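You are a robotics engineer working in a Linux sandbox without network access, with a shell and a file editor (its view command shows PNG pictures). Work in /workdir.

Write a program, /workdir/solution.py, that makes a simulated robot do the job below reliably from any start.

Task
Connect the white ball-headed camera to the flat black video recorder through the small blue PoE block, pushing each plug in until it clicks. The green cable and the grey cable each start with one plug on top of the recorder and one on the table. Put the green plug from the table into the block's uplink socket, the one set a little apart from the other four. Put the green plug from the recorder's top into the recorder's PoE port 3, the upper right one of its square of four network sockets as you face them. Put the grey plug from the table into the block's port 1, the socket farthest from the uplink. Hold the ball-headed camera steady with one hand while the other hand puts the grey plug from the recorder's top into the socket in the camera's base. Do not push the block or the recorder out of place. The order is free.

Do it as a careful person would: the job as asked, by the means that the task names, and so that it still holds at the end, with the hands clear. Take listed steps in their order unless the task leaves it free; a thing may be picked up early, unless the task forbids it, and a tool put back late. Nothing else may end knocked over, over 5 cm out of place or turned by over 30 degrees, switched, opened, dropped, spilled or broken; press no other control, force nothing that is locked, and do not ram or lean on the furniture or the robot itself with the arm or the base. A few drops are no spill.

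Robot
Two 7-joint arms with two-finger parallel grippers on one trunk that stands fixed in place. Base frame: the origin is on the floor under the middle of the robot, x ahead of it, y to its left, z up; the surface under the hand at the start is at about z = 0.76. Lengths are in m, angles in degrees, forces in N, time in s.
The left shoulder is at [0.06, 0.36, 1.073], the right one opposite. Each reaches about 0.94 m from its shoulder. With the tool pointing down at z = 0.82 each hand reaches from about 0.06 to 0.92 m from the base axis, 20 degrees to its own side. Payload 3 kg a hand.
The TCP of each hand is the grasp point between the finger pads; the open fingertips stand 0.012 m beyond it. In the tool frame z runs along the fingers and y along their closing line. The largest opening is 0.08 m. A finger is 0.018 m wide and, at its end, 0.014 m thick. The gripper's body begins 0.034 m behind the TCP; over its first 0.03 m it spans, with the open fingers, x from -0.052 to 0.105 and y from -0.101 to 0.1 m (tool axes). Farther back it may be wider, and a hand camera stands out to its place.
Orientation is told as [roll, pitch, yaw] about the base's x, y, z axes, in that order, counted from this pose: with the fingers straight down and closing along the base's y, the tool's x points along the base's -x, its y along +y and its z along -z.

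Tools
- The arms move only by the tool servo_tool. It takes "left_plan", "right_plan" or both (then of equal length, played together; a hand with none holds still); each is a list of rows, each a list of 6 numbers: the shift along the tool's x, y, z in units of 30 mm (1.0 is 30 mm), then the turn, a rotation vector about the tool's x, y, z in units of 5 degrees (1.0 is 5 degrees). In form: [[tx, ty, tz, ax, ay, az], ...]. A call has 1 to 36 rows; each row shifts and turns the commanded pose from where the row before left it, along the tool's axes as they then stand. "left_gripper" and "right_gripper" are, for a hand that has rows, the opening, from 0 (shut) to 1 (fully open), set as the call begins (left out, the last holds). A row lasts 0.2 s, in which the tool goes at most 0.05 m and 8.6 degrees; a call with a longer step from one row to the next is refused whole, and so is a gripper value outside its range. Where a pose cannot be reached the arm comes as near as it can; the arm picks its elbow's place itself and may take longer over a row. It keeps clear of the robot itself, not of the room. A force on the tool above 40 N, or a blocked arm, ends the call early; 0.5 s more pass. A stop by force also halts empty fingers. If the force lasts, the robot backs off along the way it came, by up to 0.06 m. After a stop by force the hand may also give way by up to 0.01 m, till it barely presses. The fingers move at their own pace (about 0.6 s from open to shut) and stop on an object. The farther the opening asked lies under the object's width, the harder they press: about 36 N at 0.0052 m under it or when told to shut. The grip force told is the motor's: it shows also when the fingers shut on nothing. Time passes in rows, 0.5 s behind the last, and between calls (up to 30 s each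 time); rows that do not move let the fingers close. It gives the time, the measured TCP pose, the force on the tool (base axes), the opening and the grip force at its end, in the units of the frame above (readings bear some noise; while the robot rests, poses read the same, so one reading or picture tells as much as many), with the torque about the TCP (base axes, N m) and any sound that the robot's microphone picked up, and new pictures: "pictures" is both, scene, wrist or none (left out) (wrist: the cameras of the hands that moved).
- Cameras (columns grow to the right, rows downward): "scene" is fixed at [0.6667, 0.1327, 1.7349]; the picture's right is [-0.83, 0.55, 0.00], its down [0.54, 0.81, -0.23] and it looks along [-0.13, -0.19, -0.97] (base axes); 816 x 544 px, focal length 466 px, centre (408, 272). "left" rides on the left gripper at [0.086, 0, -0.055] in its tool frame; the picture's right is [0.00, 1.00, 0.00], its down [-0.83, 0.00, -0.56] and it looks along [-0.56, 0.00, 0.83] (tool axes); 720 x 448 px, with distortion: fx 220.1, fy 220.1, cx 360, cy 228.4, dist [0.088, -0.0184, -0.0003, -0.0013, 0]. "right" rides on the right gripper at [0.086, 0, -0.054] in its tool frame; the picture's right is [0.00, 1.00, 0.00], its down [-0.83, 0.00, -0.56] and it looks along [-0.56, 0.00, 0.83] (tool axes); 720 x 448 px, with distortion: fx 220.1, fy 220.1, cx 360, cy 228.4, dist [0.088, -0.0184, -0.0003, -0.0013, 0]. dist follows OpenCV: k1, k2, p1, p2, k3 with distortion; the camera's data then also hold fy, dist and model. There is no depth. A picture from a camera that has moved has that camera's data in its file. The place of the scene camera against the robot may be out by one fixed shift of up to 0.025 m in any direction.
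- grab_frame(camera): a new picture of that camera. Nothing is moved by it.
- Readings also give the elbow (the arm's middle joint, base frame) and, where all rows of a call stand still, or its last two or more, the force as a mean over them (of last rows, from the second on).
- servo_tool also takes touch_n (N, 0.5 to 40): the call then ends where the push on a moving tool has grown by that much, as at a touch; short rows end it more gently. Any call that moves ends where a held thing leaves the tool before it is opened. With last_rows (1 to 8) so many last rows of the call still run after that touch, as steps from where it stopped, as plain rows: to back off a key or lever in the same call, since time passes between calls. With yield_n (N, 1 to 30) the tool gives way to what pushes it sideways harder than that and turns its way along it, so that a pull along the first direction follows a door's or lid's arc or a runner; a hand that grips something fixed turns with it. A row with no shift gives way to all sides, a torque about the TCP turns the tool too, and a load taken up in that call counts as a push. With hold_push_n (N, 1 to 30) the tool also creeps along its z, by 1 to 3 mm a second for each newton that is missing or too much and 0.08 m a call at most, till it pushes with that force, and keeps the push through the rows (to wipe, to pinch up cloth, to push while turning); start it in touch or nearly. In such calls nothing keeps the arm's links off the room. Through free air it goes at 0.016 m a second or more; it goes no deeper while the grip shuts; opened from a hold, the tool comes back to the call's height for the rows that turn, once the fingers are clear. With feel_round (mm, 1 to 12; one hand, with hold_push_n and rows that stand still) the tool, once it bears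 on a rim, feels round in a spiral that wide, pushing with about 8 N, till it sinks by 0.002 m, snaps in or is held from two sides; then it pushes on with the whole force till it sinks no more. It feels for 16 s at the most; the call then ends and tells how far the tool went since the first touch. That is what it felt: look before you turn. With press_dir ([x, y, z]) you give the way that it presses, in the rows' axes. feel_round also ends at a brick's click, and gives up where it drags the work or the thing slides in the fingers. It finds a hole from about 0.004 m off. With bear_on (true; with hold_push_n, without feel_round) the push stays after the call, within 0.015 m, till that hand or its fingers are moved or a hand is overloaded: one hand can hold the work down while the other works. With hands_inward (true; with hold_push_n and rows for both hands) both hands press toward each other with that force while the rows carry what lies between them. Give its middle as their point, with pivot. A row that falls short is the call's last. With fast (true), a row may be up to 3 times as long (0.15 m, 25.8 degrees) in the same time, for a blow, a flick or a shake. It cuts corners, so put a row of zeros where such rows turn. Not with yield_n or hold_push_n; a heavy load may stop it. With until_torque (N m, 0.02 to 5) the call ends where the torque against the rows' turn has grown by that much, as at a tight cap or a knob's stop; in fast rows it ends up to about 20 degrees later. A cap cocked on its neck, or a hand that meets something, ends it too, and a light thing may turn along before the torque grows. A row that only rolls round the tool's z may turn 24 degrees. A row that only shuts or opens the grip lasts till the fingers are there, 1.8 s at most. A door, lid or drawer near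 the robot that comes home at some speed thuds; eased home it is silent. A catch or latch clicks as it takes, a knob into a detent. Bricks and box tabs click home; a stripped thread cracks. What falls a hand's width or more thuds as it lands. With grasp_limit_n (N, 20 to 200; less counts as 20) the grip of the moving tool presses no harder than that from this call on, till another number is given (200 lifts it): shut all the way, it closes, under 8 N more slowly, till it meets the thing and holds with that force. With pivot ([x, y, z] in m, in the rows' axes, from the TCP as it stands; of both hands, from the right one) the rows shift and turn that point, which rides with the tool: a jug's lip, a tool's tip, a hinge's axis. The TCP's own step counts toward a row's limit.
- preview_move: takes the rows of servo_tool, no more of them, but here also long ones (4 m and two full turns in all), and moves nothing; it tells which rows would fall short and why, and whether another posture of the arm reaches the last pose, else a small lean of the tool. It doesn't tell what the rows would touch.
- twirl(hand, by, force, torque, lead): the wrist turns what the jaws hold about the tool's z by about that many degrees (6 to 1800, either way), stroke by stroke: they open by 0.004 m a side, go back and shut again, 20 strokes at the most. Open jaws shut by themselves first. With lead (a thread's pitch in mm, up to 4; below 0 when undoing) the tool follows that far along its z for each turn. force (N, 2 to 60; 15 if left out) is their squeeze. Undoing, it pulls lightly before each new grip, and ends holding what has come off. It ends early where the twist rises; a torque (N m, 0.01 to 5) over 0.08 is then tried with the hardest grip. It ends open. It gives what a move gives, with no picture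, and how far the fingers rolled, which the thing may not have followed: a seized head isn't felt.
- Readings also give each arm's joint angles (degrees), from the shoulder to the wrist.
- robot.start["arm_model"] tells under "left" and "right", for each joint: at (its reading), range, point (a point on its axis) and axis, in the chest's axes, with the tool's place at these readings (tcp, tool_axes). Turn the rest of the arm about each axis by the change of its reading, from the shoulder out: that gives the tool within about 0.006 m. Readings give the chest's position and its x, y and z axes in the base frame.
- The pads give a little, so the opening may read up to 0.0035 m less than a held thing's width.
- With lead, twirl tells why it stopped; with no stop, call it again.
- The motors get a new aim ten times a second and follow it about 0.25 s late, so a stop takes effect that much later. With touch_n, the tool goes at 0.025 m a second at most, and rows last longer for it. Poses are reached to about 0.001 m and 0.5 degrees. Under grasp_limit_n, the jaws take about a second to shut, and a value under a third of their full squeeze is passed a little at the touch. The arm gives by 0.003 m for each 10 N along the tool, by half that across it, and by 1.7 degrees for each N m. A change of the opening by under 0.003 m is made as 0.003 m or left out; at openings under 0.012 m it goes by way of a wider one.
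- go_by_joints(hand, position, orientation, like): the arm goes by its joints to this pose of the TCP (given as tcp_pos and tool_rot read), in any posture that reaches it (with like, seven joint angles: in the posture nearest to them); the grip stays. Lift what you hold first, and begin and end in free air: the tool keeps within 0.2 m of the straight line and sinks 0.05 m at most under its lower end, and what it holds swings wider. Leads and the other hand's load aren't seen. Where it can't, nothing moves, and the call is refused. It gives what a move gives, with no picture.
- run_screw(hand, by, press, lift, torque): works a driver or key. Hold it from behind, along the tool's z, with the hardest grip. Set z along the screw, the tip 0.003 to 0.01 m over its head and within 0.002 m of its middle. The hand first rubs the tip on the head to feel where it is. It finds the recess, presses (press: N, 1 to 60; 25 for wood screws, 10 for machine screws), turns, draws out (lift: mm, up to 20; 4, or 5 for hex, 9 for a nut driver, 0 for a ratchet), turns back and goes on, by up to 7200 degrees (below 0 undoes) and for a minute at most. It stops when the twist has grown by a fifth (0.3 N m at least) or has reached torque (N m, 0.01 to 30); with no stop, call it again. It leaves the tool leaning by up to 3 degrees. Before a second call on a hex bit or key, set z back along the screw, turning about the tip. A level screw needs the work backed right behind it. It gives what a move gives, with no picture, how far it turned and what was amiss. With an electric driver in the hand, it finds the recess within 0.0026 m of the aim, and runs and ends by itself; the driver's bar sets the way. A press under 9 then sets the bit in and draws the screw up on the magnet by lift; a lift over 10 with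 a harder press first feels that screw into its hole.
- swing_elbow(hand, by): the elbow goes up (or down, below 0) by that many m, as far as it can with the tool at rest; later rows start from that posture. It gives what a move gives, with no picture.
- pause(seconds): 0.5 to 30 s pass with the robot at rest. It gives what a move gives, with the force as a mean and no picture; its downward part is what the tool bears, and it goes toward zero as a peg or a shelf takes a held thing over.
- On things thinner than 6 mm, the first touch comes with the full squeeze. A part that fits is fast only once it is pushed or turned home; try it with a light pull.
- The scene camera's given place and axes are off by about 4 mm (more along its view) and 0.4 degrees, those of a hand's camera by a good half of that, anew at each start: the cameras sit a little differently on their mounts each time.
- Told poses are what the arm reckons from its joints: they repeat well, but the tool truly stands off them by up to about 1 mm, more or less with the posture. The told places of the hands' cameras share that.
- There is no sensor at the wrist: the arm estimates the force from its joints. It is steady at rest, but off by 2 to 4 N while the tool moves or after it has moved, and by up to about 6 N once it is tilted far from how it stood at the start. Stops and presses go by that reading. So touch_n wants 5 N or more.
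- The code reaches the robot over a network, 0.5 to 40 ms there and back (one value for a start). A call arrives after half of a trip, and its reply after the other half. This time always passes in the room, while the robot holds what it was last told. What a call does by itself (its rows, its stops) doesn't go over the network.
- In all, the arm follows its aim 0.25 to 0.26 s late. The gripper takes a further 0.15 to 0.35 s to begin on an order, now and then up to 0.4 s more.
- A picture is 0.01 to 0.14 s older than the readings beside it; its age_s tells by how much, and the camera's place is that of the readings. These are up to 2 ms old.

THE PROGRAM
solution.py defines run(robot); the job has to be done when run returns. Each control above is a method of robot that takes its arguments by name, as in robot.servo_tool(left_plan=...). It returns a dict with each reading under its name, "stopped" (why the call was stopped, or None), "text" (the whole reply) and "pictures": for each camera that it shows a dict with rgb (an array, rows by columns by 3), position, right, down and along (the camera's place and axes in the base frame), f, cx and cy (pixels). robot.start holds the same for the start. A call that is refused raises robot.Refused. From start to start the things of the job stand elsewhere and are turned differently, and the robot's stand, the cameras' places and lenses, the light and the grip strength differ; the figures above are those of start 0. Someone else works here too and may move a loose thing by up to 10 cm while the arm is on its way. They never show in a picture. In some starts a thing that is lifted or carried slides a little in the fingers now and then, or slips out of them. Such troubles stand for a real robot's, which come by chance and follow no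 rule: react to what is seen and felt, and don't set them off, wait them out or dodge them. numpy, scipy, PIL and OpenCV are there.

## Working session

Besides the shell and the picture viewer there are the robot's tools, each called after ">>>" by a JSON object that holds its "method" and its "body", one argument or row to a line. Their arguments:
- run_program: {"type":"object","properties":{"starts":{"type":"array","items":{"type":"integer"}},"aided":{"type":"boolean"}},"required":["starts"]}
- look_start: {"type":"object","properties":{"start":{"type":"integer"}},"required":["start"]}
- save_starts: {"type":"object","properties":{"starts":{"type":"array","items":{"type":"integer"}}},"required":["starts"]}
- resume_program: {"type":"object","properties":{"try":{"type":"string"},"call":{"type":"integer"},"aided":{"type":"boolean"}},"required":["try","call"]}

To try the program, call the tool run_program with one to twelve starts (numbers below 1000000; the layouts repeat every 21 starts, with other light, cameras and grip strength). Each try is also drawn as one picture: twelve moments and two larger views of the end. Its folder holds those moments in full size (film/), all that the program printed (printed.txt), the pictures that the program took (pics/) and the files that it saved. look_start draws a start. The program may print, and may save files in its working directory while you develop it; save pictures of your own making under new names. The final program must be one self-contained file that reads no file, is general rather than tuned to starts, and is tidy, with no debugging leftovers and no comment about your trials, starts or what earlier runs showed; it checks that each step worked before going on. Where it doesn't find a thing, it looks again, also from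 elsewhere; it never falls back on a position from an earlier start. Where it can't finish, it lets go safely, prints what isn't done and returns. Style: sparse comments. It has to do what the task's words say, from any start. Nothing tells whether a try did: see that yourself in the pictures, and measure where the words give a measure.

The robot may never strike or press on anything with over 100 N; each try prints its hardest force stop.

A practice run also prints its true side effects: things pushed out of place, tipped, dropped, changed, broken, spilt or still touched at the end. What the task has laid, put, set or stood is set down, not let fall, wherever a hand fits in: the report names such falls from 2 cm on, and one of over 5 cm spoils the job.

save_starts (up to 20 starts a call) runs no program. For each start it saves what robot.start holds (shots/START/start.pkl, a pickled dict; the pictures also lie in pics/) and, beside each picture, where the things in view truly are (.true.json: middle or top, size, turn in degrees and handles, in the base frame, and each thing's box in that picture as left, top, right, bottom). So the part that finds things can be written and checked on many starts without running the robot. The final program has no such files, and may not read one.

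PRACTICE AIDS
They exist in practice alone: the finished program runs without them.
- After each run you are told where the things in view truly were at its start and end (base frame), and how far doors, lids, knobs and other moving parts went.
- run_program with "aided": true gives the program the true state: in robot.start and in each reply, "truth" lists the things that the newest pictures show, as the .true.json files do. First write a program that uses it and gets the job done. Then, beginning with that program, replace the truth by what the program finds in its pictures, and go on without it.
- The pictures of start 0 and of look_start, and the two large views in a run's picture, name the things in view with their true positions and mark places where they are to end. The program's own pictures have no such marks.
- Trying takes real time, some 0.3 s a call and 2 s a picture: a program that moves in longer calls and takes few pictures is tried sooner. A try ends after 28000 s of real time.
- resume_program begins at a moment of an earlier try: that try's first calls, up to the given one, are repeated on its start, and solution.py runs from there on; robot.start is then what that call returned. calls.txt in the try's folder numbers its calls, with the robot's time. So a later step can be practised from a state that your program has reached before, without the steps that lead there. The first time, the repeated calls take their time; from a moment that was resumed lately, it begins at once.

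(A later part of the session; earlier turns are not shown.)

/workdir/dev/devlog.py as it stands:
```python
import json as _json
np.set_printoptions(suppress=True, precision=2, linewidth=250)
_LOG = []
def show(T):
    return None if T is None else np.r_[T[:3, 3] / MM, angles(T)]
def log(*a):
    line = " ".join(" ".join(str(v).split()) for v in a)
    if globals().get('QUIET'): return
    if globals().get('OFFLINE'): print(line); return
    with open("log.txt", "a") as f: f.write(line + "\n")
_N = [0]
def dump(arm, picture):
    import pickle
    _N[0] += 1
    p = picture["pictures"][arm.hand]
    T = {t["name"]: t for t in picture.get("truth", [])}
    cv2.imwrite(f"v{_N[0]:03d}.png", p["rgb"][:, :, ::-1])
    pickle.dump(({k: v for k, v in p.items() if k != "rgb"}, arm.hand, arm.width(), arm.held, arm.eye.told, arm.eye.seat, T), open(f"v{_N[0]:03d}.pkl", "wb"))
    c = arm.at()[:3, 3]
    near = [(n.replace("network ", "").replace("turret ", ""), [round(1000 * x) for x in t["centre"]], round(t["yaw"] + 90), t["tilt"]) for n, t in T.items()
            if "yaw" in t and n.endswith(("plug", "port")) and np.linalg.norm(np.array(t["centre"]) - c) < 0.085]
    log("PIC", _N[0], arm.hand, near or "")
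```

```bash
cd /workdir; cat dev/p6_arm.py dev/p7_task.py; cat dev/dv.py
```

```text
# ---------------------------------------------------------------- the arms

class Trouble(Exception):
    """A step did not work."""


class Rig:
    """The robot and its latest readings."""

    def __init__(self, robot):
        self.robot, self.reading, self.clicks = robot, robot.start, 0

    def servo(self, **arguments):
        try:
            self.reading = self.robot.servo_tool(**arguments)
        except self.robot.Refused as refusal:
            raise Trouble(f"a move was refused: {refusal}")
        self.clicks += "snap" in str(self.reading.get("heard", ""))
        return not self.reading["stopped"]


class Arm:
    FLANGE, WRIST_OFFSET, REACH = 0.207, 0.088, 0.712
    GRIP_POINT = (-4, 0, 0)

    def __init__(self, rig, hand):
        self.rig, self.hand = rig, hand
        self.side = 1 if hand == "left" else -1
        self.shoulder = np.add(rig.reading["chest position"], rig.reading["arm_model"][hand]["point"][0])
        self.eye = Eye(rig.reading["pictures"][hand], self.at(), self.width())
        self.aim = self.at()
        self.held = None

    def at(self):
        roll, pitch, yaw = self.rig.reading[self.hand + "_tool_rot"]
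        return tool(self.rig.reading[self.hand + "_tcp_pos"], yaw, -pitch, roll)

    def width(self):
        return self.rig.reading[self.hand + "_width"]

    def force(self):
        return np.array(self.rig.reading[self.hand + "_force"])

    def reaches(self, T):
        way = place(T, -self.FLANGE * EZ) - self.shoulder
        along = way @ T[:3, 2]
        return np.hypot(along, np.sqrt(way @ way - along ** 2) - self.WRIST_OFFSET) < self.REACH

    def stance(self, T):
        """Place, yaw, lean and roll, with the yaw counted the way round that the wrist can turn."""
        yaw, lean, roll = angles(T @ tool())
        middle = -60 * self.side
        return np.r_[T[:3, 3], middle + wrap(yaw - middle), lean, roll]

    def rows(self, start, goal, pace):
        a, b = self.stance(start), self.stance(goal)
        count = int(1.6 * max(apart(start, goal) / pace, np.linalg.norm((b - a)[3:]) / 8)) + 1
        eased = (1 - np.cos(np.linspace(0, np.pi, count + 1))) / 2
        poses = [tool(v[:3], *v[3:]) for v in a + eased[:, None] * (b - a)]
        steps = [inv(A) @ B for A, B in zip(poses, poses[1:])]
        return [np.r_[S[:3, 3] / 0.03, Rotation.from_matrix(S[:3, :3]).as_rotvec(degrees=True) / 5].tolist() for S in steps]

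    def go(self, *goals, pace=0.045, grip=None, rest=0, **options):
        """Moves through the poses and tells whether the hand arrived."""
        path = (self.aim,) + goals
        rows = [row for A, B in zip(path, path[1:]) for row in self.rows(A, B, pace)] + [[0.0] * 6] * rest
        if grip is not None:
            options[self.hand + "_gripper"] = grip
        ran = all(self.rig.servo(**{self.hand + "_plan": rows[i:i + 36]}, **options) for i in range(0, len(rows), 36))
        arrived = ran and apart(self.at(), path[-1]) < 0.004 and turn_between(self.at(), path[-1]) < 3
        log("go", self.hand, self.rig.reading["t"], self.stance(path[-1]) * [1e3, 1e3, 1e3, 1, 1, 1], "err", (self.at() - path[-1])[:3, 3] / MM, "F", self.force(), self.width(), self.rig.reading["stopped"] or "", self.rig.reading.get("heard", ""), "" if arrived else "SHORT")  #DEV
        self.aim = path[-1] if arrived else self.at()
        if self.held is not None and self.width() < 0.009:
            self.held = None
            raise Trouble("the plug slipped out of the fingers")
        return arrived

    def move(self, *goals, **options):
        if not self.go(*goals, **options):
            raise Trouble(f"the {self.hand} hand was stopped on its way")

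    def travel(self, goal, height, **options):
        self.move(at_least(self.aim, height), at_least(goal, height), goal, **options)

    def fingers(self, opening):
        self.go(grip=opening, rest=4)

    def park(self):
        self.travel(tool((0.45, 0.42 * self.side, 1.0)), 0.95)

    def holding(self, plug):
        """The hand's pose that puts the held plug at this pose."""
        return plug @ inv(self.held)

    def look(self):
        picture = self.rig.robot.grab_frame(camera=self.hand)
        dump(self, picture)  #DEV
        return self.eye.view(picture["pictures"][self.hand], self.width())

    def look_at_plug(self, view):
        """Measures how the plug sits in the fingers, and hides it and its cable in the view."""
        before = view.hand @ self.held
        guesses = [search(PLUG_FRONT, before @ nudges((0, 0, 0, 0, pitch, 0), self.GRIP_POINT)[0], [view], 0.5,
                          self.GRIP_POINT, y=(0.5, 0.5), z=(1, 0.5), pitch=(2, 0.5)) for pitch in range(-20, 41, 4)]
        guess, score = max(guesses, key=lambda g: g[1] - 0.004 * turn_between(g[0], before))
        kept = agreement(PLUG_FRONT, before[None], [view])[0]
        T, share = fit(PLUG_FRONT, guess if score > kept + 0.2 else before, [view], (0.3, 0.4, 0.4, 0, 2, 0.3), self.GRIP_POINT, (1.5, 1.25))
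        if share > 0.6:
            self.held = inv(view.hand) @ T
        log("held", show(inv(before) @ T), "nose", place(inv(before) @ T, NOSE * MM * EX) / MM - NOSE * EX, round(kept, 2), round(score, 2), round(share, 2))  #DEV
        view.cover(place(view.hand @ self.held, corners((-30, -6.5, -5), (4, 6.5, 5.5))))
        view.cover(place(view.hand @ self.held, corners((0, -6.3, -4), (NOSE, 6.3, 3.3))))
        view.cover(place(view.hand @ self.held, corners((4, -3.6, 0), (NOSE, 3.6, 5))))
        view.cover(place(view.hand @ self.held, corners((4, -2.2, 0), (6, 2.2, 7.8))))
        return share > 0.6


# ---------------------------------------------------------------- the job

SEATED = 13.0
RIDE_HEIGHT = -0.6
SURVEYS = ((0.62, 0.21, 1.0), (0.70, 0.12, 0.98), (0.55, 0.32, 1.0), (0.72, 0.33, 0.95))


def grip_on_boot(lean):
    """The hand's pose in the plug's frame: fingertips just off the table and clear of the socket."""
    s, c = np.sin(np.radians(lean)), np.cos(np.radians(lean))
    return tool(np.array([4.5 - 12 * s - 9 * c, 0, -3.2 + 12 * c + 9 * s]) * MM, 0, lean)


def before(socket, gap, y=0.0, z=0.0):
    """The pose of a plug whose nose is gap mm short of the socket's mouth."""
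    return shifted(socket, -(gap + NOSE) * MM, y * MM, (z + RIDE_HEIGHT) * MM)


class Link:
    """One plug and the socket that it belongs in."""

    def __init__(self, words, colour, on_recorder, device, where):
        self.words, self.colour, self.on_recorder, self.device, self.where = words, colour, on_recorder, device, where
        self.plug, self.done = None, False

    def socket(self):
        return self.device.socket(self.where)


class Job:
    def __init__(self, robot):
        self.rig = Rig(robot)
        self.left, self.right = self.arms = [Arm(self.rig, hand) for hand in HANDS]
        self.block, self.recorder, self.turret = self.devices = Block(), Recorder(), Turret()
        self.links = [
            Link("the green plug from the table in the block's uplink", "green", False, self.block, UPLINK),
            Link("the grey plug from the table in the block's port 1", "grey", False, self.block, BLOCK_PORT_1),
            Link("the green plug from the recorder in its port 3", "green", True, self.recorder, RECORDER_PORT_3),
            Link("the grey plug from the recorder in the camera", "grey", True, self.turret, TURRET_SOCKET)]

    def other(self, arm):
        return self.left if arm is self.right else self.right

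    def survey(self, links):
        """Finds the devices and the plugs of these links from above, from further places if need be."""
        for x, y, z in SURVEYS:
            for arm in self.arms:
                arm.travel(tool((x, y * arm.side, z), 0, -8), 0.95, grip=1, rest=2)
            views = [arm.look() for arm in self.arms]
            found = {device: device.find(views) for device in self.devices}
            if self.recorder.pose is None or self.turret.pose is None:
                continue
            plugs = find_plugs(views, self.recorder)
            if all([self.match(link, plugs) and found[link.device] for link in links]):
                return
        raise Trouble("not everything was found")

    def match(self, link, plugs):
        plugs = [(score, T) for T, score, colour in plugs if colour == link.colour]
        if link.plug is None:
            plugs = [(score, T) for score, T in plugs if self.recorder.under(T) == link.on_recorder]
        else:
            plugs = [(score, T) for score, T in plugs if apart(T, link.plug) < 0.2]
        if plugs:
            link.plug = max(plugs, key=lambda plug: plug[0])[1]
        return bool(plugs)

    def choose(self, link):
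        """The hand and the least lean with which both the plug and its socket are in reach."""
        socket = link.socket()
        if link.device is self.turret:
            arms, least = [self.left if -160 < heading(socket) < -40 else self.right], 20
        else:
            arms, least = sorted(self.arms, key=lambda arm: np.linalg.norm(socket[:3, 3] - arm.shoulder)), 14
        for arm, lean in itertools.product(arms, range(least, 33)):
            if all(arm.reaches(T @ grip_on_boot(lean)) for T in (link.plug, before(socket, -SEATED - 2), before(socket, 25))):
                return arm, lean
        raise Trouble("no hand reaches both the plug and its socket")

    def pick(self, arm, link, lean):
        grip = grip_on_boot(lean)
        arm.travel(raised(link.plug @ grip, 0.05), 0.9, grip=0.5, rest=2)
        view = arm.look()
        plug, score, colour = fit_plug(link.plug, [view], 12, 25)
        log("pick", show(plug), round(score, 2), colour)  #DEV
        if colour != link.colour:
            raise Trouble("the plug is no longer where it was")
        link.plug = plug
        arm.move(raised(plug @ grip, 0.014), pace=0.02, grip=0.4)
        arm.move(plug @ grip, pace=0.005, touch_n=12, rest=1)
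        arm.fingers(0)
        if not 0.0105 < arm.width() < 0.0145:
            raise Trouble("the fingers did not close on the plug's boot")
        arm.held = inv(grip)
        arm.look_at_plug(arm.look())

    def carry(self, arm, link):
        goal = before(link.socket(), 30, 0, 25)
        start, height = arm.aim @ arm.held, goal[2, 3]
        for t in np.linspace(0, 1, 12):
            here = pose(start[:3, 3] * (1 - t) + goal[:3, 3] * t)
            if self.recorder.under(here, 0.02):
                height = max(height, TABLE + RECORDER_HEIGHT + 0.025)
            if apart(here, raised(self.turret.pose, 0.03)) < 0.15 and t < 0.7:
                height = max(height, TABLE + 0.085)
        arm.move(*map(arm.holding, (at_least(start, height), at_least(goal, height), goal)), pace=0.025)

    def hold_turret(self, arm):
        def grip():
            return shifted(self.turret.pose @ tool((0, 0, TurretShape.BALL_HEIGHT * MM), 180, 10), z=-0.007)
        arm.travel(self.beside_turret(arm, grip()), 0.95, grip=1)
        arm.move(raised(grip(), 0.1), raised(grip(), 0.06), rest=2)
        view = arm.look()
        guess, _ = search(self.turret.body, self.turret.pose, [view], 1.0, x=(12, 1.5), y=(12, 1.5))
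        T, share = fit(self.turret.body, guess, [view], (3, 3, 0.5, 0, 0, 1))
        log("hold", show(T), round(share, 2))  #DEV
        if share < 0.45:
            raise Trouble("the camera is no longer where it was")
        self.turret.pose = T
        arm.move(raised(grip(), 0.04), pace=0.02)
        arm.move(grip(), pace=0.008, touch_n=12, rest=1)
        arm.fingers(0)
        if not 0.064 < arm.width() < 0.076:
            raise Trouble("the fingers did not close on the camera's ball")

    def beside_turret(self, arm, T):
        return pose(0.22 * arm.side * EY + 0.03 * self.turret.pose[:3, 0]) @ at_least(T, 0.93)

    def let_go_turret(self, arm):
        arm.fingers(1)
        arm.go(shifted(arm.aim, z=-0.06), pace=0.02)
        arm.go(at_least(arm.aim, 0.93), self.beside_turret(arm, arm.aim))

    def inspect(self, arm, link):
        """Measures the socket from both sides of the held plug."""
        views = []
        for y in (-30, 30):
            arm.move(arm.holding(before(link.socket(), 25, y, 25)), pace=0.02, rest=2)
            views.append(arm.look())
            arm.look_at_plug(views[-1])
        if not link.device.track(views, link.where, 14, 8):
            raise Trouble(f"the {link.device.name} is no longer where it was")
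        return views

    def line_up(self, arm, link, views):
        for gap in (14, 7, 3, 3, 3):
            goal = arm.holding(before(link.socket(), gap))
            arm.move(goal, pace=0.008, rest=2)
            view = arm.look()
            arm.look_at_plug(view)
            views.append(view)
            link.device.track(views, link.where, 2, 0)
            off = place(inv(before(link.socket(), gap)) @ view.hand @ arm.held, NOSE * MM * EX) / MM - NOSE * EX
            log("off", gap, off)  #DEV
            if gap == 3 and np.abs(off[1:]).max() < 0.3:
                break

    def push_home(self, arm, link):
        clicks, socket = self.rig.clicks, link.socket()
        arm.go(arm.holding(before(socket, -3)), pace=0.002, rest=1, touch_n=10)
        view = arm.look()
        arm.look_at_plug(view)
        link.device.track([view], link.where, 5, 4)
        log("moved", show(inv(socket) @ link.socket()))  #DEV
        if place(inv(socket), link.socket()[:3, 3])[0] > 1.8 * MM:
            return False
        for depth in (7, 10, 12, 13, 14, 15, 16, 17):
            arm.go(arm.holding(before(socket, -depth)), pace=0.002, touch_n=15)
            if self.rig.clicks > clicks:
                log("click", depth)  #DEV
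                arm.look()  #DEV
                return True
        return False

    def connect(self, link):
        arm, lean = self.choose(link)
        helper = self.other(arm)
        log("connect", link.words, arm.hand, lean)  #DEV
        helper.park()
        self.pick(arm, link, lean)
        self.carry(arm, link)
        if link.device is self.turret:
            self.hold_turret(helper)
        for _ in range(3):
            self.line_up(arm, link, self.inspect(arm, link))
            link.done = self.push_home(arm, link)
            if link.done:
                break
            arm.move(shifted(arm.aim @ arm.held, -0.025) @ inv(arm.held), pace=0.008)
        arm.held = None
        arm.fingers(0.3)
        if link.device is self.turret:
            self.let_go_turret(helper)
        arm.go(raised(arm.aim, 0.05), pace=0.02)

    def run(self):
        self.survey(self.links)
        for link in self.links:
            self.connect(link)
        for arm in self.arms:
            arm.park()
        for link in self.links:
            print("Done:" if link.done else "NOT done:", link.words)


def run(robot):
    Job(robot).run()
import pickle, json, glob, sys, time
import re
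for _f in sorted(glob.glob('/workdir/dev/p[0-9]_*.py')): exec(compile(open(_f).read(), _f, 'exec'))
def toolpose(l, h):
    T = np.eye(4); T[:3, 3] = l[h + '_tcp_pos']; T[:3, :3] = Rotation.from_euler('xyz', l[h + '_tool_rot'], degrees=True).as_matrix() @ DOWN
    return T
def load(f):
    r, l = pickle.load(open('/workdir/runs/' + f + '.pkl', 'rb'))
    h = list(r['pictures'])[0]
    return r['pictures'][h], h, l, {t['name']: t for t in r.get('truth', [])}
def start(s):
    d = pickle.load(open(f'/workdir/shots/{s}/start.pkl', 'rb'))
    T = {}
    for c in ['scene', 'left', 'right']:
        for t in json.load(open(f'/workdir/shots/{s}/pics/000_{c}.true.json'))['things']: T[t['name']] = t
    return d, T
def tpose(t): return pose(t['centre'], t['yaw'] + 90)
def draw(view, items, centre, w, h, s, g=0.8):
    x, y = int(centre[0] - w / 2), int(centre[1] - h / 2)
    M = np.array([[s, 0, -s * x], [0, s, -s * y]], float)
    im = cv2.warpAffine((255 * (view.rgb[:, :, ::-1] / 255.) ** g).astype(np.uint8), M, (int(w * s), int(h * s)), flags=cv2.INTER_CUBIC)
    for model, T, col in items:
        m, hf, n = in_picture(model.seen(T, view), T, view)
        for a, b in zip(m - hf, m + hf):
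            cv2.line(im, tuple(np.round((a - [x, y]) * s * 16).astype(int)), tuple(np.round((b - [x, y]) * s * 16).astype(int)), col, 1, cv2.LINE_AA, 4)
    return np.ascontiguousarray(im[::-1, ::-1])
def sheet(ims, nc, name='a'):
    ims = list(ims)
    while len(ims) % nc: ims.append(0 * ims[0])
    cv2.imwrite(f'/workdir/view/{name}.png', np.vstack([np.hstack(ims[i:i + nc]) for i in range(0, len(ims), nc)]))
def rect(v, T, w, h, res=1e-4, g=0.7, grid=0.005):
    U, V = np.meshgrid((np.arange(round(w / res)) * res - w / 2), (h / 2 - np.arange(round(h / res)) * res))
    uv = v.project(place(T, np.dstack([U, V, 0 * U])))
    im = np.clip(sample(v.rgb, uv, cv2.INTER_CUBIC)[:, :, ::-1], 0, 255)
    im = (255 * (im / 255.) ** g).astype(np.uint8)
    if grid:
        for k in range(-40, 41):
            for j in range(-40, 41):
                cv2.circle(im, (int(round((k * grid + w / 2) / res)), int(round((h / 2 - j * grid) / res))), 1 if k and j else 2, (0, 0, 255) if k and j else (0, 255, 255), -1)
    return im
np.set_printoptions(suppress=True, precision=2, linewidth=200)
_eyes = {}
def eye(s, h):
    if (s, h) not in _eyes:
        d, _ = start(s); _eyes[s, h] = Eye(d['pictures'][h], toolpose(d, h), d[h + '_width'])
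    return _eyes[s, h]
def cv(f):
    """calibrated view, last reading, truth"""
    p, h, l, t = load(f)
    s = int(re.search(r'start(\d+)', f).group(1))
    return eye(s, h).view(p, l[h + '_width']), l, t
FACE=np.eye(4); FACE[:3,:3]=np.array([[0,0,-1],[-1,0,0],[0,1,0]],float)
def bundle(make, par, free, sets, slack, its=4, reach=1.5, quiet=False):
    """sets: list of [T, views]; tunes the named parameters."""
    from scipy.optimize import least_squares
    Ts = [s[0] for s in sets]
    for it in range(its):
        m = make(par); obs = []; Q = []
        for i, (T, views) in enumerate(sets):
            F, sc = fit(m, Ts[i], views, slack); Ts[i] = F
            D = inv(T) @ F; Q.append(np.r_[D[:3, 3] / MM, angles(D), sc])
            for v in views:
                e = m.seen(F, v); idx = [int(np.argmin(np.abs(m.edges - k).sum((1, 2)))) for k in e]
                tg, n, wt, fr = find_edges(e, F, v, reach)
                obs.append((i, idx, tg, n, wt, v))
        q0 = np.array(Q)[:, [0, 1, 2, 5, 4, 3]]; sl = np.maximum(np.array(slack, float), 1e-3)
        def f(x, full=False):
            p = dict(par); p.update(zip(free, x[:len(free)])); mm = make(p); out = []
            q = x[len(free):].reshape(-1, 6); P = [sets[i][0] @ nudges(q[i])[0] for i in range(len(sets))]
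            R = np.full((len(obs), len(mm.edges)), np.nan); W = R.copy()
            for j, (i, idx, tg, n, wt, v) in enumerate(obs):
                r = ((in_picture(mm.edges[idx], P[i], v)[0] - tg) * n).sum(1); out.append(r * np.sqrt(wt) / .25)
                R[j, idx] = np.where(wt > .1, r, np.nan); W[j, idx] = wt
            if full: return R, W
            return np.concatenate(out + [(q / sl).ravel(), (x[:len(free)] - [par[k] for k in free]) / 3])
        r = least_squares(f, np.r_[[par[k] for k in free], q0.ravel()], loss='cauchy', f_scale=1.5, max_nfev=8)
        par = dict(par); par.update({k: round(float(x), 2) for k, x in zip(free, r.x)})
        print({k: par[k] for k in free})
    R, W = f(r.x, True)
    import warnings; warnings.simplefilter('ignore')
    if not quiet: print(np.array(Q)); print('med', np.nanmedian(R, 0), '\nmad', np.nanmedian(np.abs(R), 0), '\nw', np.nanmean(W, 0))
    return par, Ts
OFFLINE = True
exec(open('/workdir/dev/devlog.py').read())
def rv(run, n):
    """view n of a dev run: view, held, truth"""
    d = glob.glob(f'/workdir/runs/{run}*')[0]
    p, hand, w, held, told, seat, T = pickle.load(open(f'{d}/v{n:03d}.pkl', 'rb'))
    p['rgb'] = cv2.imread(f'{d}/v{n:03d}.png')[:, :, ::-1]
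    e = Eye.__new__(Eye); e.told, e.seat = told, seat
    return e.view(p, w), held, T
```

```bash
cd /workdir; cat dev/t_find.py dev/t_find2.py
```

```text
exec(open('/workdir/dev/dv.py').read())
def views(s, kind):
    d, T = start(s)
    if kind == 'start': return [eye(s, h).view(d['pictures'][h], 0.08) for h in HANDS], T
    return [cv(f'007_start{s}/{k}')[0] for k in ['s0', 's1']], T
def rank(c, p, tol):
    for i, T in enumerate(c):
        if np.linalg.norm(T[:2, 3] - p[:2]) < tol: return f'{i}:{np.linalg.norm(T[:2, 3] - p[:2]) / MM:.0f}mm,{heading(T):.0f}'
    return '-'
if __name__ == '__main__':
  for s, kind in [(s, 'survey') for s in (0, 1, 4, 8, 9, 17)] + [(s, 'start') for s in range(0, 21, 2)]:
    vs, T = views(s, kind); t0 = time.time()
    g = np.array(T['second green network plug']['centre'])
    b = scan(BLOCK_TOP, vs, 0.79, np.arange(-90, 90, 4), 0.003, 5)
    r = scan(RECORDER_TOP, vs, 0.807, np.arange(-90, 90, 2), 0.005, 3)
    t = scan(ring((0, 0, 0), 48.5, EZ), vs, 0.775, [0], 0.003, 6)
    p = scan(PLUG.edges / MM, vs, 0.768, np.arange(0, 360, 10), 0.0016, 20)
    q = scan(PLUG.edges / MM, vs, 0.815, np.arange(0, 360, 10), 0.0016, 20)
    print(s, kind, 'block', rank(b, g + [0.1555, 0.072, 0], .02), 'rec', rank(r, g + [0.09, -0.452, 0], .03), 'tur', rank(t, shifted(tpose(T['turret camera']), .01)[:3, 3], .03),
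          [rank(c, np.array(T[n + ' network plug']['centre']), .015) for c, n in [(p, 'second green'), (p, 'second grey'), (q, 'first green'), (q, 'first grey')]], round(time.time() - t0, 1))
__name__='x'; exec(open('/workdir/dev/t_find.py').read())
for s, kind in [(s, 'survey') for s in (0, 1, 4, 8, 9,17)]:
    vs, T = views(s, kind); t0 = time.time()
    D=Block(),Recorder(),Turret()
    for d in D: d.find(vs)
    find_plugs(vs,D[1]); print(s,time.time()-t0)
```

>>> {"method": "run_program", "body": {
  "starts": [14,17,0],
  "aided": true
}}

```text
start 14: the program crashed; ended at 230 s after 195 calls; force stops 0; side effects: grey plug a is still touched; turret head is still touched; picture: runs/008_start14/film.png
truly, at the start (base frame, m): second green network plug middle [0.72, 0.18, 0.765], turned -90.0 degrees; poe block uplink port middle [0.843, 0.209, 0.774], turned -90.0 degrees; first green network plug middle [0.692, -0.306, 0.813], turned -55.0 degrees; second grey network plug middle [0.69, 0.29, 0.765], turned -90.0 degrees; first poe block port middle [0.843, 0.299, 0.774], turned -90.0 degrees; turret camera middle [0.61, 0.02, 0.776], turned -90.0 degrees; first grey network plug middle [0.67, -0.18, 0.812], turned -90.0 degrees; turret camera network port middle [0.566, 0.02, 0.771], turned -90.0 degrees; recorder poe adapter lead middle [0.541, 0.367, 0.765]; first grey network plug latch middle [0.683, -0.18, 0.816], turned to -0.0 degrees (shut 0.0, open 8.0); camera adapter lead middle [0.59, 0.373, 0.771]; first green network plug latch middle [0.702, -0.298, 0.818], turned to -0.0 degrees (shut 0.0, open 8.0); turret camera head middle [0.617, 0.02, 0.817], turned to -0.0 degrees (shut 0.0, open 60.0); recorder poe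 power plug middle [0.5, 0.41, 0.765], turned 180.0 degrees; second grey network plug latch middle [0.704, 0.29, 0.77], turned to -0.0 degrees (shut 0.0, open 8.0); camera power plug middle [0.67, 0.39, 0.765], turned 180.0 degrees
truly, at the end (base frame, m): second green network plug middle [0.823, 0.214, 0.773], turned -97.0 degrees; poe block uplink port middle [0.841, 0.211, 0.774], turned -97.0 degrees; first green network plug middle [0.611, -0.254, 0.79], turned -55.0 degrees; third poe port middle [0.625, -0.244, 0.791], turned -55.0 degrees; second grey network plug middle [0.794, 0.297, 0.765], turned -108.0 degrees; first poe block port middle [0.851, 0.301, 0.774], turned -97.0 degrees; turret camera middle [0.61, 0.02, 0.777], turned -90.0 degrees; first grey network plug middle [0.511, -0.008, 0.797], turned -89.0 degrees; turret camera network port middle [0.566, 0.02, 0.771], turned -90.0 degrees; turret camera head middle [0.617, 0.02, 0.817], turned to 0.0 degrees (shut 0.0, open 60.0); first grey network plug latch middle [0.524, -0.008, 0.802], turned to -0.0 degrees (shut 0.0, open 8.0); grey network cable middle [0.625, 0.032, 0.766]; green network cable middle [0.751, -0.107, 0.791]; second blue network plug latch middle [0.811, 0.07, 0.77], turned to -0.0 degrees (shut 0.0, open 8.0); second blue network plug middle [0.825, 0.07, 0.765], turned 90.0 degrees; first blue network plug latch middle [0.811, 0.15, 0.77], turned to -0.0 degrees (shut 0.0, open 8.0)
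truly, parts that move: first grey network plug latch turns from 0 (shut) to 8 (open) degrees: -0 at the start, -0 to -0 on the way, -0 at the end; first green network plug latch turns from 0 (shut) to 8 (open) degrees: -0 at the start, -0 to 4.2 on the way, -0 at the end; turret camera head turns from 0 (shut) to 60 (open) degrees: -0 at the start, -0 to -0 on the way, 0 at the end; second grey network plug latch turns from 0 (shut) to 8 (open) degrees: -0 at the start, -0 to -0 on the way, -0 at the end; second green network plug latch turns from 0 (shut) to 8 (open) degrees: -0 at the start, -0 to 1.3 on the way, -0 at the end; first blue network plug latch turns from 0 (shut) to 8 (open) degrees: -0 at the start, -0 to -0 on the way, -0 at the end; second blue network plug latch turns from 0 (shut) to 8 (open) degrees: -0 at the start, -0 to -0 on the way, -0 at the end; second left outlet switch turns from -12 (shut) to 12 (open) degrees: 12 at the start, 12 to 12 on the way, 12 at the end
Traceback (most recent call last):
  File "solution.py", line 922, in run
    Job(robot).run()
    ~~~~~~~~~~~~~~^^
  File "solution.py", line 914, in run
    self.connect(link)
    ~~~~~~~~~~~~^^^^^^
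  File "solution.py", line 900, in connect
    self.line_up(arm, link, self.inspect(arm, link))
                            ~~~~~~~~~~~~^^^^^^^^^^^
  File "solution.py", line 855, in inspect
    arm.look_at_plug(views[-1])
    ~~~~~~~~~~~~~~~~^^^^^^^^^^^
  File "solution.py", line 701, in look_at_plug
    guesses = [search(PLUG_FRONT, before @ nudges((0, 0, 0, 0, pitch, 0), self.GRIP_POINT)[0], [view], 0.5,
               ~~~~~~^^^^^^^^^^^^^^^^^^^^^^^^^^^^^^^^^^^^^^^^^^^^^^^^^^^^^^^^^^^^^^^^^^^^^^^^^^^^^^^^^^^^^^
  File "solution.py", line 245, in search
    scores = agreement(model, poses, views, blur)
  File "solution.py", line 232, in agreement
    free = sample(view.free, uv)
  File "solution.py", line 165, in sample
    values = cv2.remap(image, padded.reshape(-1, 1024, 2), None, how)
cv2.error: OpenCV(4.12.0) /io/opencv/modules/imgproc/src/imgwarp.cpp:1703: error: (-215:Assertion failed) !_map1.empty() in function 'remap'

start 17: the program crashed; ended at 213 s after 177 calls; force stops 0; side effects: grey plug a is still touched; turret head is still touched; picture: runs/008_start17/film.png
truly, at the start (base frame, m): second green network plug middle [0.72, 0.18, 0.765], turned -90.0 degrees; poe block uplink port middle [0.843, 0.209, 0.774], turned -90.0 degrees; first green network plug middle [0.692, -0.306, 0.813], turned -55.0 degrees; third poe port middle [0.625, -0.244, 0.791], turned -55.0 degrees; second grey network plug middle [0.69, 0.29, 0.765], turned -90.0 degrees; first poe block port middle [0.843, 0.299, 0.774], turned -90.0 degrees; turret camera middle [0.61, 0.02, 0.776], turned -90.0 degrees; first grey network plug middle [0.67, -0.18, 0.812], turned -90.0 degrees; turret camera network port middle [0.566, 0.02, 0.771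], turned -90.0 degrees; first green network plug latch middle [0.702, -0.298, 0.818], turned to -0.0 degrees (shut 0.0, open 8.0); first grey network plug latch middle [0.683, -0.18, 0.816], turned to -0.0 degrees (shut 0.0, open 8.0); green network cable middle [0.759, -0.128, 0.79]; alarm input terminal block middle [0.743, -0.443, 0.791], turned -55.0 degrees; video recorder middle [0.804, -0.276, 0.783], turned -55.0 degrees; recorder poe adapter lead middle [0.541, 0.367, 0.765]; alarm output terminal block middle [0.743, -0.443, 0.777], turned -55.0 degrees
truly, at the end (base frame, m): second green network plug middle [0.834, 0.208, 0.773], turned -88.0 degrees; poe block uplink port middle [0.852, 0.209, 0.774], turned -88.0 degrees; first green network plug middle [0.611, -0.254, 0.79], turned -55.0 degrees; second grey network plug middle [0.789, 0.28, 0.765], turned -112.0 degrees; first poe block port middle [0.85, 0.299, 0.774], turned -88.0 degrees; turret camera middle [0.61, 0.02, 0.777], turned -90.0 degrees; first grey network plug middle [0.523, 0.02, 0.773], turned -90.0 degrees; turret camera network port middle [0.566, 0.019, 0.771], turned -90.0 degrees; turret camera head middle [0.618, 0.02, 0.817], turned to -0.3 degrees (shut 0.0, open 60.0); first grey network plug latch middle [0.537, 0.02, 0.778], turned to -0.0 degrees (shut 0.0, open 8.0); grey network cable middle [0.623, 0.037, 0.764]; green network cable middle [0.76, -0.118, 0.792]; second blue network plug middle [0.825, 0.07, 0.765], turned 90.0 degrees; first blue network plug middle [0.825, 0.15, 0.765], turned 90.0 degrees; blue network cable middle [0.946, 0.11, 0.763]; video recorder middle [0.804, -0.276, 0.783], turned -55.0 degrees
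truly, parts that move: first green network plug latch turns from 0 (shut) to 8 (open) degrees: -0 at the start, -0 to 3.8 on the way, -0 at the end; first grey network plug latch turns from 0 (shut) to 8 (open) degrees: -0 at the start, -0 to -0 on the way, -0 at the end; second green network plug latch turns from 0 (shut) to 8 (open) degrees: -0 at the start, -0 to 3.2 on the way, -0 at the end; second grey network plug latch turns from 0 (shut) to 8 (open) degrees: -0 at the start, -0 to -0 on the way, -0 at the end; turret camera head turns from 0 (shut) to 60 (open) degrees: -0 at the start, -0.3 to 0.2 on the way, -0.3 at the end; first blue network plug latch turns from 0 (shut) to 8 (open) degrees: -0 at the start, -0 to -0 on the way, -0 at the end; second blue network plug latch turns from 0 (shut) to 8 (open) degrees: -0 at the start, -0 to -0 on the way, -0 at the end; first left outlet switch turns from -12 (shut) to 12 (open) degrees: 12 at the start, 12 to 12 on the way, 12 at the end
Traceback (most recent call last):
  File "solution.py", line 922, in run
    Job(robot).run()
    ~~~~~~~~~~~~~~^^
  File "solution.py", line 914, in run
    self.connect(link)
    ~~~~~~~~~~~~^^^^^^
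  File "solution.py", line 904, in connect
    arm.move(shifted(arm.aim @ arm.held, -0.025) @ inv(arm.held), pace=0.008)
    ~~~~~~~~^^^^^^^^^^^^^^^^^^^^^^^^^^^^^^^^^^^^^^^^^^^^^^^^^^^^^^^^^^^^^^^^^
  File "solution.py", line 678, in move
    raise Trouble(f"the {self.hand} hand was stopped on its way")
<run_path>.Trouble: the right hand was stopped on its way

start 0: the program crashed; ended at 194 s after 175 calls; force stops 0; side effects: green plug a is still touched; picture: runs/008_start0/film.png
truly, at the start (base frame, m): second green network plug middle [0.72, 0.13, 0.765], turned -90.0 degrees; poe block uplink port middle [0.843, 0.159, 0.774], turned -90.0 degrees; first green network plug middle [0.692, -0.356, 0.813], turned -55.0 degrees; third poe port middle [0.625, -0.294, 0.791], turned -55.0 degrees; second grey network plug middle [0.69, 0.24, 0.765], turned -90.0 degrees; first poe block port middle [0.843, 0.249, 0.774], turned -90.0 degrees; turret camera middle [0.616, -0.022, 0.776], turned -85.0 degrees; first grey network plug middle [0.67, -0.23, 0.812], turned -90.0 degrees; turret camera network port middle [0.572, -0.025, 0.771], turned -85.0 degrees; first grey network plug latch middle [0.684, -0.23, 0.816], turned to -0.0 degrees (shut 0.0, open 8.0); first green network plug latch middle [0.702, -0.348, 0.819], turned to -0.0 degrees (shut 0.0, open 8.0); grey network cable middle [0.56, -0.193, 0.772]; camera adapter lead middle [0.584, 0.321, 0.771]; recorder poe adapter lead middle [0.541, 0.318, 0.765]; green network cable middle [0.762, -0.18, 0.789]; recorder poe adapter middle [0.58, 0.474, 0.809], turned -90.0 degrees
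truly, at the end (base frame, m): second green network plug middle [0.822, 0.135, 0.765], turned -92.0 degrees; poe block uplink port middle [0.883, 0.16, 0.774], turned -78.0 degrees; first green network plug middle [0.595, -0.314, 0.791], turned -57.0 degrees; third poe port middle [0.634, -0.284, 0.791], turned -57.0 degrees; second grey network plug middle [0.814, 0.227, 0.765], turned -89.0 degrees; first poe block port middle [0.865, 0.248, 0.774], turned -78.0 degrees; turret camera middle [0.616, -0.022, 0.776], turned -85.0 degrees; first grey network plug middle [0.674, -0.228, 0.812], turned -86.0 degrees; turret camera network port middle [0.572, -0.025, 0.771], turned -85.0 degrees; first green network plug latch middle [0.606, -0.307, 0.797], turned to -0.0 degrees (shut 0.0, open 8.0); first grey network plug latch middle [0.687, -0.227, 0.817], turned to -0.0 degrees (shut 0.0, open 8.0); grey network cable middle [0.58, -0.183, 0.771]; green network cable middle [0.763, -0.176, 0.789]; video recorder middle [0.812, -0.322, 0.783], turned -57.0 degrees; first left outlet switch middle [0.536, 0.49, 0.801], turned to 12.0 degrees (shut -12.0, open 12.0); alarm input terminal block middle [0.745, -0.486, 0.791], turned -57.0 degrees
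truly, parts that move: first grey network plug latch turns from 0 (shut) to 8 (open) degrees: -0 at the start, -0 to -0 on the way, -0 at the end; first green network plug latch turns from 0 (shut) to 8 (open) degrees: -0 at the start, -0 to -0 on the way, -0 at the end; second grey network plug latch turns from 0 (shut) to 8 (open) degrees: -0 at the start, -0 to -0 on the way, -0 at the end; second green network plug latch turns from 0 (shut) to 8 (open) degrees: -0 at the start, -0 to -0 on the way, -0 at the end; turret camera head turns from 0 (shut) to 60 (open) degrees: -0 at the start, -0 to -0 on the way, -0 at the end; first blue network plug latch turns from 0 (shut) to 8 (open) degrees: -0 at the start, -0 to -0 on the way, -0 at the end; second blue network plug latch turns from 0 (shut) to 8 (open) degrees: -0 at the start, -0 to -0 on the way, -0 at the end; recorder power switch turns from -12 (shut) to 12 (open) degrees: -12 at the start, -12 to -12 on the way, -12 at the end
Traceback (most recent call last):
  File "solution.py", line 922, in run
    Job(robot).run()
    ~~~~~~~~~~~~~~^^
  File "solution.py", line 914, in run
    self.connect(link)
    ~~~~~~~~~~~~^^^^^^
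  File "solution.py", line 904, in connect
    arm.move(shifted(arm.aim @ arm.held, -0.025) @ inv(arm.held), pace=0.008)
    ~~~~~~~~^^^^^^^^^^^^^^^^^^^^^^^^^^^^^^^^^^^^^^^^^^^^^^^^^^^^^^^^^^^^^^^^^
  File "solution.py", line 678, in move
    raise Trouble(f"the {self.hand} hand was stopped on its way")
<run_path>.Trouble: the right hand was stopped on its way
```

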